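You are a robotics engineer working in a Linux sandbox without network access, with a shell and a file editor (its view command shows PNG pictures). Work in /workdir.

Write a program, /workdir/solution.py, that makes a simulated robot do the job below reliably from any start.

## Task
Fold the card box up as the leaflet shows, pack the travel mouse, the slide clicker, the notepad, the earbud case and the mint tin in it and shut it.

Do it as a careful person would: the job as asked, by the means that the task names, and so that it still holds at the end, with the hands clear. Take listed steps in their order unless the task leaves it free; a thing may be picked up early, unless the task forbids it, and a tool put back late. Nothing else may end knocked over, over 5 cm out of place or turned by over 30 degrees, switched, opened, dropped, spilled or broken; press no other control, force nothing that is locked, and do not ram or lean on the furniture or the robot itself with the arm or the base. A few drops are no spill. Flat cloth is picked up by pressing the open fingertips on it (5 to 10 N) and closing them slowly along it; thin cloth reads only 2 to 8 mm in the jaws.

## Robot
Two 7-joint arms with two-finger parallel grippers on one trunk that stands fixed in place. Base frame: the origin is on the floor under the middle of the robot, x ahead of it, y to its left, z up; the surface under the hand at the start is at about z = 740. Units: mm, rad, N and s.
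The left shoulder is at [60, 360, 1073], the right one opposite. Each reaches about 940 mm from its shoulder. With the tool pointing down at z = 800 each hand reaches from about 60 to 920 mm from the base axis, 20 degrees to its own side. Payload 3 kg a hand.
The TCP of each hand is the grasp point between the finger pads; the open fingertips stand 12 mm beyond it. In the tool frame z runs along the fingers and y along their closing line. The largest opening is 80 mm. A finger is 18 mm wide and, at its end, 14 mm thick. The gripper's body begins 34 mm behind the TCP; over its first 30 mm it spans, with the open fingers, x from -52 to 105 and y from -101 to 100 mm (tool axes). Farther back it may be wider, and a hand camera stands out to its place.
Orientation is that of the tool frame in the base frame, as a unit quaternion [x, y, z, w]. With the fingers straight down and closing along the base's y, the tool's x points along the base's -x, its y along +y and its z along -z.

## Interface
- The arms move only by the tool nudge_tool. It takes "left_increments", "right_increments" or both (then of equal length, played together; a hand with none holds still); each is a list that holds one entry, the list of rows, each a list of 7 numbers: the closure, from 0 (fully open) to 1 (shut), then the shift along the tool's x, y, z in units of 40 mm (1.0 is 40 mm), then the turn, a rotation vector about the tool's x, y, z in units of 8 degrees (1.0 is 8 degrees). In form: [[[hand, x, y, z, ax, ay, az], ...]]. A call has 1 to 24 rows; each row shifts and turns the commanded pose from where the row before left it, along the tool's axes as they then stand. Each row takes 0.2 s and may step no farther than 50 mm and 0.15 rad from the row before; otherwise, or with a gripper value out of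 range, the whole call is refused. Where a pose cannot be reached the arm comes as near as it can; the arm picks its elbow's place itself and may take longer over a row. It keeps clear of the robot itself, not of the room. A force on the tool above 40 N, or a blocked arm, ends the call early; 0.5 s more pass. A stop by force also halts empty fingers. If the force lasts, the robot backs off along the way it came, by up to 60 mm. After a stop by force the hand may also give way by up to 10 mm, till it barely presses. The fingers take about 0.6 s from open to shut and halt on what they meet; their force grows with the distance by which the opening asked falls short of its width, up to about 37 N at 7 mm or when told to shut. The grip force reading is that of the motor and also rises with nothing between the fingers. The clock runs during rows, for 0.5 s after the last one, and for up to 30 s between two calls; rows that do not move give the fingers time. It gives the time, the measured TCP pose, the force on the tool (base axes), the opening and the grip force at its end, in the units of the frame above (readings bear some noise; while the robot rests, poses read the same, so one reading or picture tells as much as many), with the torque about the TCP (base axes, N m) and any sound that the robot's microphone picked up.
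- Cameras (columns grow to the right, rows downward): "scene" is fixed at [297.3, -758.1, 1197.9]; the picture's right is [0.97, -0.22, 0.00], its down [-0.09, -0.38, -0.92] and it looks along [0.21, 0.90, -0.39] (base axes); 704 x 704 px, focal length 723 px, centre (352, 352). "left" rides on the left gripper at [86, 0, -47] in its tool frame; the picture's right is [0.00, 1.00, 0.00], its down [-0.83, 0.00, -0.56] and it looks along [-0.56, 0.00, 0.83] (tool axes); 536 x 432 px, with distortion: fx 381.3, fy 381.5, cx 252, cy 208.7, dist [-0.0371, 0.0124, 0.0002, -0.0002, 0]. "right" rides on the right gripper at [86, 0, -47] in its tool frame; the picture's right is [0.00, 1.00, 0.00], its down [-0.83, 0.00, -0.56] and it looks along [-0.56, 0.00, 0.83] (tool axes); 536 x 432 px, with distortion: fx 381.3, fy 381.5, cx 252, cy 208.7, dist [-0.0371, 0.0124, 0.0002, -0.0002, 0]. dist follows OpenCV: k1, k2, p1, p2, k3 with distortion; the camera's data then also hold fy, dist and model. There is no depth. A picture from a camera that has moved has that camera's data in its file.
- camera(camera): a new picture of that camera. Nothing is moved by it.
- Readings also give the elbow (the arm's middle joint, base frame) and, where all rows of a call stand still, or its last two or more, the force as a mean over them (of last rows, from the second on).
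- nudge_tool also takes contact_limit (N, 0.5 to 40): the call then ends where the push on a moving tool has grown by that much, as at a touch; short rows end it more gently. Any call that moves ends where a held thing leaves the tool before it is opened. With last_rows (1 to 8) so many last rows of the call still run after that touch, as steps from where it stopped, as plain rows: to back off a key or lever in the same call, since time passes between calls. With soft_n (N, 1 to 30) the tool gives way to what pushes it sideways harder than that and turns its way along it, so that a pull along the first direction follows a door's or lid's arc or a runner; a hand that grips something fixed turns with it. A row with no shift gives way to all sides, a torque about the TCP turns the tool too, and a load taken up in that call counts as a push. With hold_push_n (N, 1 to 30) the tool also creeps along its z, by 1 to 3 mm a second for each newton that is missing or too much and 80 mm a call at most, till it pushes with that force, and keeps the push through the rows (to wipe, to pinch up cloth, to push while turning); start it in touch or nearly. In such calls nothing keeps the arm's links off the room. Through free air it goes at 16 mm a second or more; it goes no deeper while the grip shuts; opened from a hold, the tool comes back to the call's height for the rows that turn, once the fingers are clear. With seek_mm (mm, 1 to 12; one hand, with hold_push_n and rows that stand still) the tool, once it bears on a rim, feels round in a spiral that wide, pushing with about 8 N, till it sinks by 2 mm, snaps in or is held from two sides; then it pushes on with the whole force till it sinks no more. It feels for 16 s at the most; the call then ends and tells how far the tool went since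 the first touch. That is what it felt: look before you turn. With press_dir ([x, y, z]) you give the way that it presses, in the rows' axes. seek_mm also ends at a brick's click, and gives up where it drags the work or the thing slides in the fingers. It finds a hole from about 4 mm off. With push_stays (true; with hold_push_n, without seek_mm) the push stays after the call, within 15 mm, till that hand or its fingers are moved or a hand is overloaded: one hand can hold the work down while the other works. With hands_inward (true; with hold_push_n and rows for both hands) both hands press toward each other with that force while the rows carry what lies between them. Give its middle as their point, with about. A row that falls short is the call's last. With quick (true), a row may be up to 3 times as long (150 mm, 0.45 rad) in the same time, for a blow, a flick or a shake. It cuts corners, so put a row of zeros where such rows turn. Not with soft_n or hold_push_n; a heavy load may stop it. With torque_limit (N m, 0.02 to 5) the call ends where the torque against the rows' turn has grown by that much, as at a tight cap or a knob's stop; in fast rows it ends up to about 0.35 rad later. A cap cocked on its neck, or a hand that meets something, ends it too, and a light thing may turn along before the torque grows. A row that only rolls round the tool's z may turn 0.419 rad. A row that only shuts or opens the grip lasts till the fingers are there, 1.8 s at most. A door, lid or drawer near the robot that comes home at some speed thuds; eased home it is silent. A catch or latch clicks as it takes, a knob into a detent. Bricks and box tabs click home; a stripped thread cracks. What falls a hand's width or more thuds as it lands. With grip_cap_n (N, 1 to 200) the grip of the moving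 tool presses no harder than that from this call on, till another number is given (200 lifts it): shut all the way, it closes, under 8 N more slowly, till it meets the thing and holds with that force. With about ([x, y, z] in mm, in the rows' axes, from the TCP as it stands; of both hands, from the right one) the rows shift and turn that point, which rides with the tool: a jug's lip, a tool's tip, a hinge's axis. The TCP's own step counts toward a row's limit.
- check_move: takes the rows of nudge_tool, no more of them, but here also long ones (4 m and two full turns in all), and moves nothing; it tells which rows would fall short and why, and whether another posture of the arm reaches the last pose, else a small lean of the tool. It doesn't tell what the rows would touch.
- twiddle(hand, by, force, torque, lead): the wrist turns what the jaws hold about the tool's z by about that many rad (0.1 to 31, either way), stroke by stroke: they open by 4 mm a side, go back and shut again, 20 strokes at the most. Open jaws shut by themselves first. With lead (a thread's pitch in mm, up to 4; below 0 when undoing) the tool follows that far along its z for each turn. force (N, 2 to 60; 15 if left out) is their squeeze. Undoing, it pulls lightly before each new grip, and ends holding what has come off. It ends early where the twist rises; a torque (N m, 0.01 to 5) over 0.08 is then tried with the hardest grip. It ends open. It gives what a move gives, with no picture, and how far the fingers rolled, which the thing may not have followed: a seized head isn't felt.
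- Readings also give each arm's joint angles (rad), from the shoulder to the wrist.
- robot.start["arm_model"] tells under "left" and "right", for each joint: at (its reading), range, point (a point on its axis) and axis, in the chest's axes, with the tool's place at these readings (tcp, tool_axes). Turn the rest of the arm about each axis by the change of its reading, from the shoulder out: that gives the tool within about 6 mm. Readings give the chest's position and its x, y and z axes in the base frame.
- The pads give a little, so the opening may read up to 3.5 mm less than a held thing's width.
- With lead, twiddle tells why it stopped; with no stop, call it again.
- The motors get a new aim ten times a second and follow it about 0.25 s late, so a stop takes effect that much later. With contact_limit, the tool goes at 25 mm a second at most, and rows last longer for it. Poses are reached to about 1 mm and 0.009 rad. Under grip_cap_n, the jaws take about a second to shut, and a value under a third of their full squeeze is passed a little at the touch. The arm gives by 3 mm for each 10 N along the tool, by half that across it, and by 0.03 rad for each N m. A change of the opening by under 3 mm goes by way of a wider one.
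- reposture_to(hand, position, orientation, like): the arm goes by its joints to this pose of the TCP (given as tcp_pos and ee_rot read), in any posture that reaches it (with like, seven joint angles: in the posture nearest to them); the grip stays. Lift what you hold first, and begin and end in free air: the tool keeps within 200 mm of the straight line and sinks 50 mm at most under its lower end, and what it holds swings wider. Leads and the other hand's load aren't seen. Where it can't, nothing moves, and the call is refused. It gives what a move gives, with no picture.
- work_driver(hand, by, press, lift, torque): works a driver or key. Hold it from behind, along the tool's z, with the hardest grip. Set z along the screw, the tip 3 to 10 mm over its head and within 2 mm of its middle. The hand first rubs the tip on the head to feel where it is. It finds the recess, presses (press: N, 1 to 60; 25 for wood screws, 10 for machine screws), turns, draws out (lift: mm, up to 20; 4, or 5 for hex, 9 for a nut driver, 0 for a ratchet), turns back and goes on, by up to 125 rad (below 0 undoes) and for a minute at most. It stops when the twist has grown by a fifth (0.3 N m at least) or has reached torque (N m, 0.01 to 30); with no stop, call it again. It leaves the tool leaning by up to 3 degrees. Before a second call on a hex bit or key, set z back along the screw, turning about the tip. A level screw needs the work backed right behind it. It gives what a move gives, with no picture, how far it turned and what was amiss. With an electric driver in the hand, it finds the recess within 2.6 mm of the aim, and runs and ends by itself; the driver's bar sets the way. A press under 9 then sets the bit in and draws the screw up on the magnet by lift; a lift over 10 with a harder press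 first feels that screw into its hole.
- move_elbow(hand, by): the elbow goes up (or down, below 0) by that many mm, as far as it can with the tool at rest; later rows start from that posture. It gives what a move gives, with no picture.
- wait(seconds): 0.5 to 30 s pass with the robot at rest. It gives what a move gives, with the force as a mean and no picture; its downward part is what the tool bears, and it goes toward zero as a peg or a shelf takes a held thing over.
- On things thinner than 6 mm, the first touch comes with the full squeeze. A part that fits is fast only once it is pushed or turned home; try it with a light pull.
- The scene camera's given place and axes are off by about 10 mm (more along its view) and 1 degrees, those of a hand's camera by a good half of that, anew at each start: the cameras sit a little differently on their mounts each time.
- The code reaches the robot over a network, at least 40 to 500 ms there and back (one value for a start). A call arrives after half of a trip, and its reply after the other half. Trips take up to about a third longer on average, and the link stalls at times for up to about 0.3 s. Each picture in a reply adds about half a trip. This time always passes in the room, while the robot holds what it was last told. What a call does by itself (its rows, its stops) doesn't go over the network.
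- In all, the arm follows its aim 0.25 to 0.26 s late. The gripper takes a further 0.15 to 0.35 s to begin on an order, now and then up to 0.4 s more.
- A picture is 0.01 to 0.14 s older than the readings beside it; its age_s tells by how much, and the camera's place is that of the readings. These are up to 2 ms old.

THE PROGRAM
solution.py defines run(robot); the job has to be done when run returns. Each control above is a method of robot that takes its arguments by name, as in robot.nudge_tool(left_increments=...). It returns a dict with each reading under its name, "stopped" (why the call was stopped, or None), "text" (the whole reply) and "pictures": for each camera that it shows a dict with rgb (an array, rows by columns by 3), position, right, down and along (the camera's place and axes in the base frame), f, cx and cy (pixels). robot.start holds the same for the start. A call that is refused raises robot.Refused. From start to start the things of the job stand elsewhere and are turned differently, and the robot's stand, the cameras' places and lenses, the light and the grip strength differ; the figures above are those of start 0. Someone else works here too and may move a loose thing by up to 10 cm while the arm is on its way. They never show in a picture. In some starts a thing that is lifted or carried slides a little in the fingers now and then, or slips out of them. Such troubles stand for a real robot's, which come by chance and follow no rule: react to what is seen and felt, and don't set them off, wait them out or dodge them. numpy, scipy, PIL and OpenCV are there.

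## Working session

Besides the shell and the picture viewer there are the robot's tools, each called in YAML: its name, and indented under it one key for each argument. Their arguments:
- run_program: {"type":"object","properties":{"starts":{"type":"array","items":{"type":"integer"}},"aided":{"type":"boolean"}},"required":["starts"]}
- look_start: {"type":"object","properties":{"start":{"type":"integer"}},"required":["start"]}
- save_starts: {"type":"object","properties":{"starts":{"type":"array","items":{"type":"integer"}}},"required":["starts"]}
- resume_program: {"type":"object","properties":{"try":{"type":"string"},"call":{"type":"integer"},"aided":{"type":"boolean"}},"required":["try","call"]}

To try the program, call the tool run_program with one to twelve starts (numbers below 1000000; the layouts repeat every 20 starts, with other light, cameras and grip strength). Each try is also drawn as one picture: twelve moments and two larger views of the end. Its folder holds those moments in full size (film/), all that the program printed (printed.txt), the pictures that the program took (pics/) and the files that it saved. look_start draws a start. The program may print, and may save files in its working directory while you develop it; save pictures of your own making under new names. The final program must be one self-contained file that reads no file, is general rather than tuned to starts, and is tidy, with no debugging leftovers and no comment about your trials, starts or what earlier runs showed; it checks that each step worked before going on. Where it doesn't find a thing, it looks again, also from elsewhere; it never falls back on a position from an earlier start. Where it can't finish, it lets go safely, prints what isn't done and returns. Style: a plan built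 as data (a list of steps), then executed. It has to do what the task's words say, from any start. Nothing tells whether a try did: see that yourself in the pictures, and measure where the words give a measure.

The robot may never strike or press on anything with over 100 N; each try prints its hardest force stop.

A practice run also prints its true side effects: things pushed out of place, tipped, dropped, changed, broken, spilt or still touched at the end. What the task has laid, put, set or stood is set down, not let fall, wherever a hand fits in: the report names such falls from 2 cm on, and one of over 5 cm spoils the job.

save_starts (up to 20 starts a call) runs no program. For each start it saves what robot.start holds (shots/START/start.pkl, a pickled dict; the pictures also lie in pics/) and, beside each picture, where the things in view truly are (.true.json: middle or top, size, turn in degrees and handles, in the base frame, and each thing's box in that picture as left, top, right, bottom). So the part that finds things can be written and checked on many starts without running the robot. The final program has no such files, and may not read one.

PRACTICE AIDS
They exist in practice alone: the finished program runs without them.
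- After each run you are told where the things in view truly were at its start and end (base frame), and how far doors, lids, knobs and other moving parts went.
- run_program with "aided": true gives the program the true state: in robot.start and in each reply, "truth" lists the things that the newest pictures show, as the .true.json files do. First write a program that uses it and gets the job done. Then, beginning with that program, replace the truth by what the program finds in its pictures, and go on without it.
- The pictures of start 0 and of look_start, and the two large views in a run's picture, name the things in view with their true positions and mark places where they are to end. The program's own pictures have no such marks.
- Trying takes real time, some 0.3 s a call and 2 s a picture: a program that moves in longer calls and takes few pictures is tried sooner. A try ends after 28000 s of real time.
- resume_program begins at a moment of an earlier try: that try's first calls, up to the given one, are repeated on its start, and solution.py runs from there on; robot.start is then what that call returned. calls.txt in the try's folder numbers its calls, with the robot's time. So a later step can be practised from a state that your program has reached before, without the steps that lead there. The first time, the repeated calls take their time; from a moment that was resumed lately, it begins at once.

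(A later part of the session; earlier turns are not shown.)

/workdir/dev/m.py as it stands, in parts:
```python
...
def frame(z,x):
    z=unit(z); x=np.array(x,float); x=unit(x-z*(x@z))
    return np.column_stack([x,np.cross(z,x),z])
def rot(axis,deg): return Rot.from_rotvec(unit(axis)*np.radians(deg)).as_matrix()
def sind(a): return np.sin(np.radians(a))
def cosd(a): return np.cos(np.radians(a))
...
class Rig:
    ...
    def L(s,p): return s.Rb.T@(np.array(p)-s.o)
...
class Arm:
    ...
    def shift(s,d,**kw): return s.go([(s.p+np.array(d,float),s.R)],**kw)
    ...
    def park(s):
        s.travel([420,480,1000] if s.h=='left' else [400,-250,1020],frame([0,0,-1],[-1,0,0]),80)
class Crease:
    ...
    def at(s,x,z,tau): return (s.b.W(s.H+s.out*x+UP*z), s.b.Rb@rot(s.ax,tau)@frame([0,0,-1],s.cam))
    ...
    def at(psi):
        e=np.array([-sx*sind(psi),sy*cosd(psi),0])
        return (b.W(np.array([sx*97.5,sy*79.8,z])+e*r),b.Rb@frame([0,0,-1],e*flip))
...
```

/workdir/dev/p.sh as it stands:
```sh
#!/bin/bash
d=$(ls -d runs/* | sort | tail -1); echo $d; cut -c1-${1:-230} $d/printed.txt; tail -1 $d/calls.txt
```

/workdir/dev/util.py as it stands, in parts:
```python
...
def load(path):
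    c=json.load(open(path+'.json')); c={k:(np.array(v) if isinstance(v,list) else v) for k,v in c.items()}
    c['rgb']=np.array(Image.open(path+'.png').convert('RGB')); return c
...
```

```bash
cd /workdir; cat dev/util.py; python - <<'EOF'
import pickle,json,glob,numpy as np
s=pickle.load(open('shots/0/start.pkl','rb'))
print(json.dumps(s['arm_model'])[:2500]); print([k for k in s])
for n in range(20):
    T={}
    for f in glob.glob(f'shots/{n}/pics/*.true.json'):
        for t in json.load(open(f))['things']: T[t['name']]=t
    b=T['card box']; r=T.get('black bag roll'); 
    e=r['centre'][0]-195 if r else None
    lf=T.get('box leaflet')
    print(n,'e',e,'rolly',r and r['centre'][1],'box',b['centre'][:2],b['yaw'],'leaf',lf and (lf['centre'][:2],lf['yaw']),[(k[:5],[int(v) for v in T[k]['centre'][:2]],int(T[k]['yaw'])) for k in ('travel mouse','slide clicker','notepad','earbud case','mint tin') if k in T])
EOF
```

```text
import numpy as np, json, cv2
from PIL import Image
def load(path):
    c=json.load(open(path+'.json')); c={k:(np.array(v) if isinstance(v,list) else v) for k,v in c.items()}
    c['rgb']=np.array(Image.open(path+'.png').convert('RGB')); return c
def project(c,P):
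    d=np.asarray(P,float)-c['position']
    z=d@c['along']; x=d@c['right']/z; y=d@c['down']/z
    if 'dist' in c:
        k1,k2,p1,p2,k3=c['dist']; r2=x*x+y*y; g=1+k1*r2+k2*r2*r2+k3*r2**3
        x,y=x*g+2*p1*x*y+p2*(r2+2*x*x), y*g+p1*(r2+2*y*y)+2*p2*x*y
    return np.stack([c['cx']+c['f']*x,c['cy']+c.get('fy',c['f'])*y],-1)
def rectify(c,o,yaw,xr,yr,z,s=3):
    a=np.radians(yaw); X,Y=np.meshgrid(np.arange(xr[0],xr[1],1/s),np.arange(yr[0],yr[1],1/s),indexing='ij')
    P=np.stack([o[0]+X*np.cos(a)-Y*np.sin(a),o[1]+X*np.sin(a)+Y*np.cos(a),np.full_like(X,z)],-1)
    uv=project(c,P).astype(np.float32)
    return cv2.remap(c['rgb'],uv[...,0],uv[...,1],cv2.INTER_CUBIC)
{"left": {"at": [0.24278, 0.0185, 0.08081, 2.15217, -0.00192, 0.97093, 0.32463], "range": [[-2.86234, 2.86234], [-1.72788, 1.72788], [-2.86234, 2.86234], [0.10472, 3.03687], [-2.86234, 2.86234], [-0.57596, 3.12414], [-3.64774, 2.07694]], "point": [[60.0, 360.0, 0.0], [60.0, 360.0, 0.0], [65.7, 358.6, 315.9], [143.9, 332.4, 314.4], [488.5, 216.6, 165.8], [488.5, 216.6, 165.8], [571.9, 188.5, 58.8]], "axis": [[0.0, 0.0, -1.0], [0.2403, 0.9707, 0.0], [-0.0179, 0.0044, -0.9998], [0.3179, 0.9481, -0.0015], [-0.7823, 0.2632, 0.5645], [0.3189, 0.9478, 0.0], [-0.0001, 0.0, 1.0]], "slides": [false, false, false, false, false, false, false], "tcp": [571.9, 188.5, -41.2], "tool_axes": [[-1.0, -0.0001, -0.0001], [-0.0001, 1.0, 0.0], [0.0001, 0.0, -1.0]]}, "right": {"at": [0.0946, 0.07802, 0.04067, 1.97205, -0.00367, 1.09153, 0.13683], "range": [[-2.86234, 2.86234], [-1.72788, 1.72788], [-2.86234, 2.86234], [0.10472, 3.03687], [-2.86234, 2.86234], [-0.57596, 3.12414], [-3.64774, 2.07694]], "point": [[60.0, -360.0, 0.0], [60.0, -360.0, 0.0], [84.5, -357.7, 315.0], [166.0, -346.6, 308.6], [541.3, -295.2, 204.8], [541.3, -295.2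, 204.8], [628.5, -283.2, 97.8]], "axis": [[0.0, 0.0, 1.0], [-0.0944, 0.9955, 0.0], [0.0775, 0.0074, 0.997], [-0.1347, 0.9909, 0.0032], [0.8791, 0.121, -0.461], [-0.1364, 0.9907, 0.0], [0.0001, 0.0, -1.0]], "slides": [false, false, false, false, false, false, false], "tcp": [628.5, -283.2, -2.2], "tool_axes": [[-1.0, 0.0, -0.0001], [0.0, 1.0, 0.0], [0.0001, 0.0, -1.0]]}}
['stopped', 'text', 't', 'left_tcp_pos', 'left_ee_rot', 'left_ft_force', 'left_wrist_torque', 'left_finger_gap', 'left_grip_force', 'left_joint angles', 'left_elbow', 'right_tcp_pos', 'right_ee_rot', 'right_ft_force', 'right_wrist_torque', 'right_finger_gap', 'right_grip_force', 'right_joint angles', 'right_elbow', 'chest position', 'chest axes', 'pictures', 'arm_model']
0 e 255.0 rolly -325.0 box [408.0, 200.0] 5.0 leaf ([702.0, 209.0], -81.0) [('trave', [330, -77], -62), ('slide', [443, -216], 157), ('notep', [320, -202], -15), ('earbu', [676, -76], 56), ('mint ', [521, -29], 162)]
1 e 305.0 rolly -475.0 box [503.0, 71.0] -2.0 leaf ([785.0, -15.0], -90.0) [('trave', [437, -222], 96), ('slide', [481, -319], -73), ('notep', [589, -280], -7), ('earbu', [548, -168], 71), ('mint ', [671, -349], -72)]
2 e 405.0 rolly -275.0 box [589.0, 266.0] -25.0 leaf None [('trave', [456, -20], 1), ('slide', [491, -183], 109), ('notep', [629, -151], -101), ('earbu', [726, -125], -173), ('mint ', [665, -5], 152)]
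3 e 355.0 rolly -425.0 box [519.0, 117.0] 23.0 leaf None [('trave', [457, -170], -70), ('slide', [628, -242], 111), ('notep', [514, -264], 79), ('earbu', [683, -330], -70), ('mint ', [629, -139], 54)]
4 e 405.0 rolly -425.0 box [561.0, 140.0] 10.0 leaf None [('trave', [594, -280], -89), ('slide', [479, -246], -133), ('notep', [767, -244], -78), ('earbu', [742, -151], 31), ('mint ', [600, -126], 99)]
5 e 255.0 rolly -325.0 box [403.0, 244.0] 1.0 leaf ([723.0, 274.0], -94.0) [('trave', [349, -58], -131), ('slide', [423, -198], -30), ('notep', [573, -110], 119), ('earbu', [481, -22], -95), ('mint ', [587, -233], -98)]
6 e 255.0 rolly -325.0 box [469.0, 188.0] -5.0 leaf ([714.0, 194.0], -93.0) [('trave', [541, -193], 93), ('slide', [371, -218], 165), ('notep', [664, -99], -86), ('earbu', [319, -42], 59), ('mint ', [422, -87], 124)]
7 e 355.0 rolly -375.0 box [496.0, 173.0] -17.0 leaf None [('trave', [425, -165], -122), ('slide', [592, -202], 170), ('notep', [673, -108], 51), ('earbu', [539, -107], -174), ('mint ', [678, -190], -159)]
8 e 355.0 rolly -325.0 box [492.0, 181.0] -15.0 leaf None [('trave', [500, -95], 150), ('slide', [500, -222], 95), ('notep', [641, -249], -172), ('earbu', [691, -174], 160), ('mint ', [647, -69], 6)]
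9 e 355.0 rolly -325.0 box [511.0, 232.0] 30.0 leaf None [('trave', [440, -66], 73), ('slide', [630, -68], 24), ('notep', [509, -196], -55), ('earbu', [711, -244], -139), ('mint ', [602, -227], -158)]
10 e 405.0 rolly -375.0 box [549.0, 168.0] 8.0 leaf None [('trave', [509, -123], 71), ('slide', [582, -250], 136), ('notep', [680, -200], -14), ('earbu', [647, -71], 41), ('mint ', [770, -204], 34)]
11 e 405.0 rolly -475.0 box [546.0, 91.0] -22.0 leaf None [('trave', [514, -208], 92), ('slide', [704, -172], 70), ('notep', [488, -303], 145), ('earbu', [655, -278], -31), ('mint ', [767, -359], 153)]
12 e 255.0 rolly -275.0 box [441.0, 241.0] 15.0 leaf ([719.0, 136.0], -97.0) [('trave', [337, -82], -136), ('slide', [500, -197], -113), ('notep', [504, 13], 161), ('earbu', [408, 13], 2), ('mint ', [294, 25], -91)]
13 e 355.0 rolly -375.0 box [496.0, 119.0] 9.0 leaf None [('trave', [451, -145], 162), ('slide', [652, -142], 141), ('notep', [425, -290], -103), ('earbu', [611, -246], 17), ('mint ', [754, -143], 5)]
14 e None rolly None box [583.0, 60.0] 7.0 leaf None [('trave', [521, -212], -141), ('slide', [639, -374], 56), ('notep', [619, -259], 112), ('earbu', [711, -278], -41), ('mint ', [721, -149], -3)]
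15 e 255.0 rolly -375.0 box [450.0, 193.0] 10.0 leaf ([718.0, 141.0], -92.0) [('slide', [513, -99], -111), ('notep', [592, -241], -42), ('earbu', [409, -185], -112), ('mint ', [505, -188], 70)]
16 e 305.0 rolly -475.0 box [500.0, 35.0] 14.0 leaf ([785.0, 47.0], -90.0) [('trave', [384, -184], 106), ('slide', [512, -279], -16), ('notep', [465, -393], 174), ('earbu', [385, -335], -10), ('mint ', [651, -252], 85)]
17 e 305.0 rolly -375.0 box [457.0, 159.0] -7.0 leaf None [('trave', [429, -83], -99), ('slide', [423, -185], -140), ('notep', [569, -290], -67), ('earbu', [399, -297], -124), ('mint ', [581, -70], 57)]
18 e 405.0 rolly -475.0 box [594.0, 66.0] 23.0 leaf None [('trave', [533, -205], 46), ('slide', [564, -334], 49), ('notep', [777, -332], -76), ('earbu', [697, -255], -102), ('mint ', [780, -240], 33)]
19 e 405.0 rolly -325.0 box [559.0, 243.0] 26.0 leaf None [('trave', [569, -60], 80), ('slide', [474, -163], -38), ('notep', [668, -252], 77), ('earbu', [718, -104], -127), ('mint ', [622, -161], -145)]
```

View /workdir/pics/plan.png

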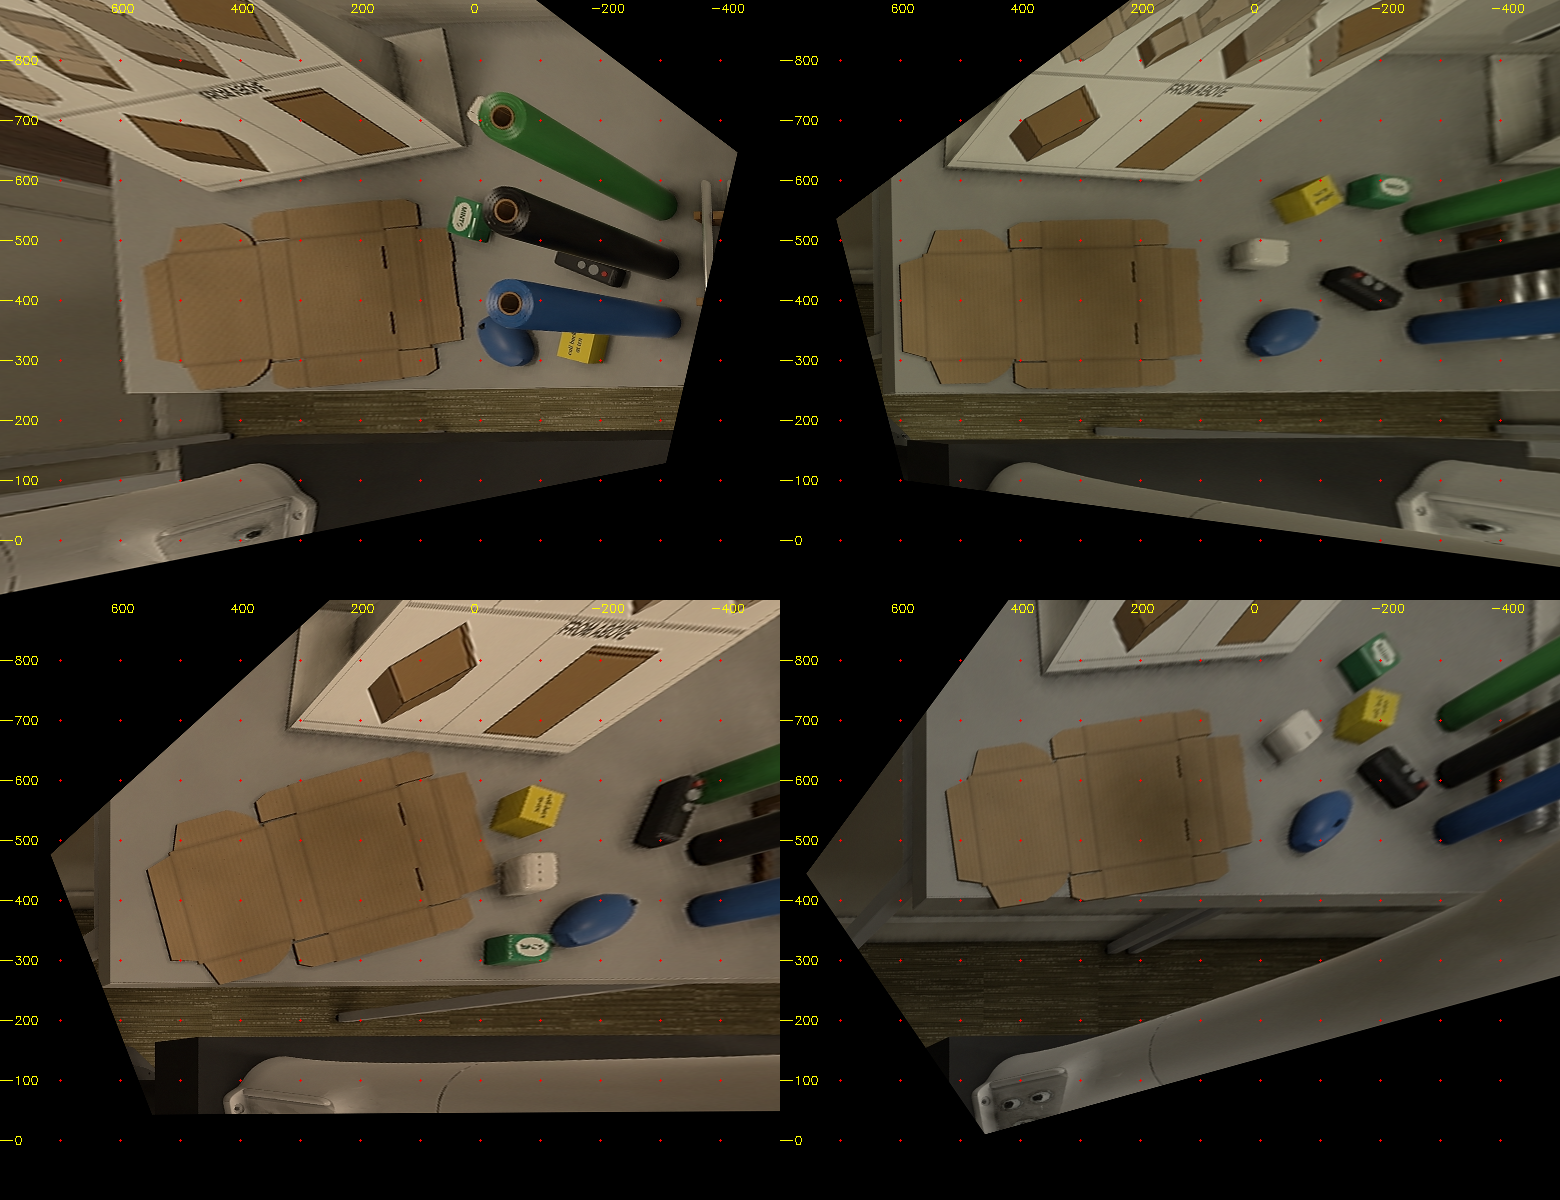

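```bash
cd /workdir; cat > dev/kin.py <<'EOF'
import numpy as np, pickle
from scipy.spatial.transform import Rotation as Rot
def rodr(a,t):
    K=np.array([[0,-a[2],a[1]],[a[2],0,-a[0]],[-a[1],a[0],0]]); return np.eye(3)+np.sin(t)*K+(1-np.cos(t))*K@K
class Kin:
    def __init__(s,m):
        s.at=np.array(m['at']); s.lo,s.hi=np.array(m['range']).T; s.pt=np.array(m['point'])+[0,0,1073]; s.ax=np.array(m['axis']); s.ax/=np.linalg.norm(s.ax,axis=1)[:,None]
        s.tcp=np.array(m['tcp'])+[0,0,1073]; s.R0=Rot.from_matrix(np.array(m['tool_axes']).T).as_matrix()
    def fk(s,q):
        R=np.eye(3); t=np.zeros(3); P=[];A=[]
        for i in range(7):
            P.append(R@s.pt[i]+t); A.append(R@s.ax[i]); Q=rodr(s.ax[i],q[i]-s.at[i]); t=R@(s.pt[i]-Q@s.pt[i])+t; R=R@Q
        return R@s.tcp+t,R@s.R0,np.array(P),np.array(A)
    def ik(s,q,p,R,it=30):
        q=q.copy()
        for k in range(it):
            tp,tR,P,A=s.fk(q); e=np.r_[(p-tp)/300,Rot.from_matrix(R@tR.T).as_rotvec()]
            if np.abs(e).max()<3e-4 and k>1: break
            J=np.vstack([np.cross(A,tp-P).T/300,A.T]); m=np.minimum(q-s.lo,s.hi-q)
            g=np.where(m<.35,(.35-m)*np.sign(s.lo+s.hi-2*q),0)*.5; g[2]-=.03*q[2]
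            free=np.ones(7)
            for _ in range(3):
                Jf=J*free; Ji=Jf.T@np.linalg.inv(Jf@Jf.T+1e-4*np.eye(6)); d=Ji@e+(np.eye(7)-Ji@Jf)@(g*free)*(k<it-8)
                d*=min(1,.3/max(1e-9,np.abs(d).max())); bad=((q+d>s.hi)|(q+d<s.lo))&(free>0)
                if not bad.any(): break
                free[bad]=0
            q=np.clip(q+d,s.lo,s.hi)
        tp,tR,_,_=s.fk(q)
        return q,np.linalg.norm(p-tp),np.degrees(Rot.from_matrix(R@tR.T).magnitude())
EOF
cat > dev/e.py <<'EOF'
def run(robot):
    b=Rig(robot); L,R=b.arm['left'],b.arm['right']
    def chk(a,way,tag):
        rows=a.rows(way,1e4,10)
        r=robot.check_move(**{a.h+'_increments':[rows]}); t=r['text'] if isinstance(r,dict) else str(r)
        print(tag,'|',' '.join(l for l in t.split('\n') if not l.startswith(('t:','left_','right_','chest')))[:330])
    D=lambda h:rot(UP,h)@frame([0,0,-1],[-1,0,0])
    R.park()
    for hd in (0,-90):
        for x in (370,350,335,320,305,290):
            chk(L,[([450,360,900],D(hd)),([450,360,775],D(hd)),([x,360,775],D(hd))],'L hd%d x%d'%(hd,x))
    for lean in (15,-20):
      for x in (400,380,350,320,290,260):
        Q=rot([0,1,0],lean)@D(0); chk(L,[([450,360,900],D(0)),([450,360,775],Q),([x,360,775],Q)],'L lean%d x%d'%(lean,x))
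    L.park(); L.shift([0,150,0])
    for y in (100,250,330,380):
      for x in (270,255,247,240):
        Q=rot([0,1,0],-17)@D(90); chk(R,[([400,y,900],D(90)),([x,y,800],Q),([x,y,743],Q)],'R hook x%d y%d'%(x,y))
    for d in (780,795,810,825):
        p=np.array([60+d*cosd(45),-360+d*sind(45),0]); chk(R,[(p*.8+UP*900,D(45)),(p+UP*900,D(45)),(p+UP*770,D(45))],'R far %d'%d)
EOF
cat dev/m.py dev/e.py > solution.py
```

```text
(no output)
```

run_program:
  starts: [0]
  aided: true

```text
start 0: the program ran to its end; ended at 13 s after 47 calls; force stops 0; side effects: none; picture: runs/051_start0/film.png
truly, at the start (base frame, mm): card box middle [408.0, 200.0, 741.0], turned 5.0 degrees; travel mouse middle [330.0, -77.0, 754.0], turned -62.0 degrees; card box inside top [407.0, 201.0, 743.0], turned 5.0 degrees; slide clicker middle [443.0, -216.0, 749.0], turned 157.0 degrees; notepad middle [320.0, -202.0, 750.0], turned -15.0 degrees; earbud case middle [676.0, -76.0, 751.0], turned 56.0 degrees; mint tin middle [521.0, -29.0, 749.0], turned 162.0 degrees; box leaflet middle [702.0, 209.0, 873.0], turned -81.0 degrees; green bag roll middle [545.0, -325.0, 822.0], turned -90.0 degrees; card box right side middle [528.0, 209.0, 741.0], turned to 0.0 degrees (shut 90.0, open 0.0); card box right front ear middle [537.0, 102.0, 741.0], turned to -0.0 degrees (shut 90.0, open 0.0); black bag roll middle [450.0, -325.0, 822.0], turned -90.0 degrees; card box right back ear middle [520.0, 315.0, 741.0], turned to 0.0 degrees (shut 90.0, open 0.0); card box front wall middle [416.0, 94.0, 741.0], turned to -0.0 degrees (shut 90.0, open 0.0); card box wall top middle [418.0, 66.0, 741.0], turned to -0.0 degrees (shut 90.0, open 0.0); card box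 back wall middle [399.0, 306.0, 741.0], turned to -0.0 degrees (shut 90.0, open 0.0)
truly, at the end (base frame, mm): card box middle [408.0, 200.0, 741.0], turned 5.0 degrees; travel mouse middle [330.0, -77.0, 754.0], turned -62.0 degrees; card box inside top [407.0, 201.0, 743.0], turned 5.0 degrees; slide clicker middle [443.0, -216.0, 749.0], turned 157.0 degrees; notepad middle [320.0, -202.0, 750.0], turned -15.0 degrees; earbud case middle [676.0, -76.0, 751.0], turned 56.0 degrees; mint tin middle [521.0, -29.0, 749.0], turned 162.0 degrees; blue bag roll middle [355.0, -325.0, 822.0], turned -90.0 degrees; black bag roll middle [450.0, -325.0, 822.0], turned -90.0 degrees; green bag roll middle [545.0, -325.0, 822.0], turned -90.0 degrees; card box lid flap middle [383.0, 502.0, 741.0], turned to 0.0 degrees (shut 90.0, open 0.0); rod middle [450.0, -414.0, 760.0], turned -90.0 degrees; rod middle [450.0, -454.0, 760.0], turned -90.0 degrees; card box lid middle [391.0, 406.0, 741.0], turned to 0.0 degrees (shut 90.0, open 0.0); rod rest middle [450.0, -455.0, 751.0], turned 0.0 degrees; card box right lid wing middle [501.0, 418.0, 741.0], turned to 0.0 degrees (shut 90.0, open 0.0)
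truly, parts that move: card box right side turns from 90 (shut) to 0 (open) degrees: 0 at the start, 0 to 0 on the way, 0 at the end; card box right front ear turns from 90 (shut) to 0 (open) degrees: -0 at the start, -0 to -0 on the way, -0 at the end; card box right back ear turns from 90 (shut) to 0 (open) degrees: 0 at the start, 0 to 0 on the way, 0 at the end; card box front wall turns from 90 (shut) to 0 (open) degrees: -0 at the start, -0 to -0 on the way, -0 at the end; card box wall top turns from 90 (shut) to 0 (open) degrees: -0 at the start, -0 to -0 on the way, -0 at the end; card box back wall turns from 90 (shut) to 0 (open) degrees: -0 at the start, -0 to -0 on the way, -0 at the end; card box lid flap turns from 90 (shut) to 0 (open) degrees: 0 at the start, 0 to 0 on the way, 0 at the end; card box lid turns from 90 (shut) to 0 (open) degrees: 0 at the start, 0 to 0 on the way, 0 at the end
s in reach
R hook x270 y250 | every row is in reach
R hook x255 y250 | every row is in reach
R hook x247 y250 | every row is in reach
R hook x240 y250 | right hand would fall short: row 2 (row 2: the arm would meet the other arm; short by 3.0 mm and 0.0 rad; another posture of the arm reaches the last pose)
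R hook x270 y330 | right hand would fall short: row 2, 3 (row 2: the arm would meet the robot's body; short by 5.0 mm and 0.017 rad; no clear posture reaches the last pose from here; it does with the tool turned by [0.0, 0.262, 0.0] rad about the base axes)
R hook x255 y330 | right hand would fall short: row 2, 3 (row 2: the arm would meet the robot's body; short by 18.0 mm and 0.035 rad; no clear posture reaches the last pose from here; it does with the tool turned by [0.0, 0.524, 0.0] rad about the base axes)
R hook x247 y330 | right hand would fall short: row 2, 3 (row 2: the arm would meet the robot's body; short by 26.0 mm and 0.035 rad; no clear posture reaches the last pose from here)
R hook x240 y330 | right hand would fall short: row 2, 3 (row 2: the arm would meet the robot's body; short by 31.0 mm and 0.052 rad; no clear posture reaches the last pose from here)
R hook x270 y380 | right hand would fall short: row 1, 2, 3 (row 1: the arm is stretched; short by 9.0 mm and 0.017 rad; no clear posture reaches the last pose from here; it does with the tool turned by [0.349, 0.367, 0.105] rad about the base axes)
R hook x255 y380 | right hand would fall short: row 1, 2, 3 (row 1: the arm is stretched; short by 9.0 mm and 0.017 rad; no clear posture reaches the last pose from here)
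R hook x247 y380 | right hand would fall short: row 1, 2, 3 (row 1: the arm is stretched; short by 9.0 mm and 0.017 rad; no clear posture reaches the last pose from here)
R hook x240 y380 | right hand would fall short: row 1, 2, 3 (row 1: the arm is stretched; short by 9.0 mm and 0.017 rad; no clear posture reaches the last pose from here)
R far 780 | every row is in reach
R far 795 | every row is in reach
R far 810 | right hand would fall short: row 2, 3 (row 2: the arm is stretched; short by 4.0 mm and 0.0 rad; no clear posture reaches the last pose from here; it does with the tool turned by [0.367, -0.367, 0.0] rad about the base axes)
R far 825 | right hand would fall short: row 2, 3 (row 2: the arm is stretched; short by 22.0 mm and 0.0 rad; no clear posture reaches the last pose from here; it does with the tool turned by [0.367, -0.367, 0.0] rad about the base axes)
```

```bash
cd /workdir; dev/p.sh 360
```

```text
runs/051_start0
L hd0 x370 | every row is in reach
L hd0 x350 | every row is in reach
L hd0 x335 | every row is in reach
L hd0 x320 | every row is in reach
L hd0 x305 | every row is in reach
L hd0 x290 | every row is in reach
L hd-90 x370 | every row is in reach
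L hd-90 x350 | every row is in reach
L hd-90 x335 | every row is in reach
L hd-90 x320 | every row is in reach
L hd-90 x305 | every row is in reach
L hd-90 x290 | every row is in reach
L lean15 x400 | every row is in reach
L lean15 x380 | every row is in reach
L lean15 x350 | every row is in reach
L lean15 x320 | every row is in reach
L lean15 x290 | every row is in reach
L lean15 x260 | every row is in reach
L lean-20 x400 | every row is in reach
L lean-20 x380 | every row is in reach
L lean-20 x350 | every row is in reach
L lean-20 x320 | every row is in reach
L lean-20 x290 | left hand would fall short: row 3 (row 3: the arm would meet the robot's body; short by 16.0 mm and 0.0 rad; no clear posture reaches the last pose from here; it does with the tool turned by [-0.244, 0.0, -0.087] rad about the base axes)
L lean-20 x260 | left hand would fall short: row 3 (row 3: the arm would meet the robot's body; short by 46.0 mm and 0.0 rad; no clear posture reaches the last pose from here; it does with the tool turned by [-0.349, 0.367, -0.122] rad about the base axes)
R hook x270 y100 | every row is in reach
R hook x255 y100 | every row is in reach
R hook x247 y100 | every row is in reach
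R hook x240 y100 | every row is in reach
R hook x270 y250 | every row is in reach
R hook x255 y250 | every row is in reach
R hook x247 y250 | every row is in reach
R hook x240 y250 | right hand would fall short: row 2 (row 2: the arm would meet the other arm; short by 3.0 mm and 0.0 rad; another posture of the arm reaches the last pose)
R hook x270 y330 | right hand would fall short: row 2, 3 (row 2: the arm would meet the robot's body; short by 5.0 mm and 0.017 rad; no clear posture reaches the last pose from here; it does with the tool turned by [0.0, 0.262, 0.0] rad about the base axes)
R hook x255 y330 | right hand would fall short: row 2, 3 (row 2: the arm would meet the robot's body; short by 18.0 mm and 0.035 rad; no clear posture reaches the last pose from here; it does with the tool turned by [0.0, 0.524, 0.0] rad about the base axes)
R hook x247 y330 | right hand would fall short: row 2, 3 (row 2: the arm would meet the robot's body; short by 26.0 mm and 0.035 rad; no clear posture reaches the last pose from here)
R hook x240 y330 | right hand would fall short: row 2, 3 (row 2: the arm would meet the robot's body; short by 31.0 mm and 0.052 rad; no clear posture reaches the last pose from here)
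R hook x270 y380 | right hand would fall short: row 1, 2, 3 (row 1: the arm is stretched; short by 9.0 mm and 0.017 rad; no clear posture reaches the last pose from here; it does with the tool turned by [0.349, 0.367, 0.105] rad about the base axes)
R hook x255 y380 | right hand would fall short: row 1, 2, 3 (row 1: the arm is stretched; short by 9.0 mm and 0.017 rad; no clear posture reaches the last pose from here)
R hook x247 y380 | right hand would fall short: row 1, 2, 3 (row 1: the arm is stretched; short by 9.0 mm and 0.017 rad; no clear posture reaches the last pose from here)
R hook x240 y380 | right hand would fall short: row 1, 2, 3 (row 1: the arm is stretched; short by 9.0 mm and 0.017 rad; no clear posture reaches the last pose from here)
R far 780 | every row is in reach
R far 795 | every row is in reach
R far 810 | right hand would fall short: row 2, 3 (row 2: the arm is stretched; short by 4.0 mm and 0.0 rad; no clear posture reaches the last pose from here; it does with the tool turned by [0.367, -0.367, 0.0] rad about the base axes)
R far 825 | right hand would fall short: row 2, 3 (row 2: the arm is stretched; short by 22.0 mm and 0.0 rad; no clear posture reaches the last pose from here; it does with the tool turned by [0.367, -0.367, 0.0] rad about the base axes)
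47 13.3 s check_move
```

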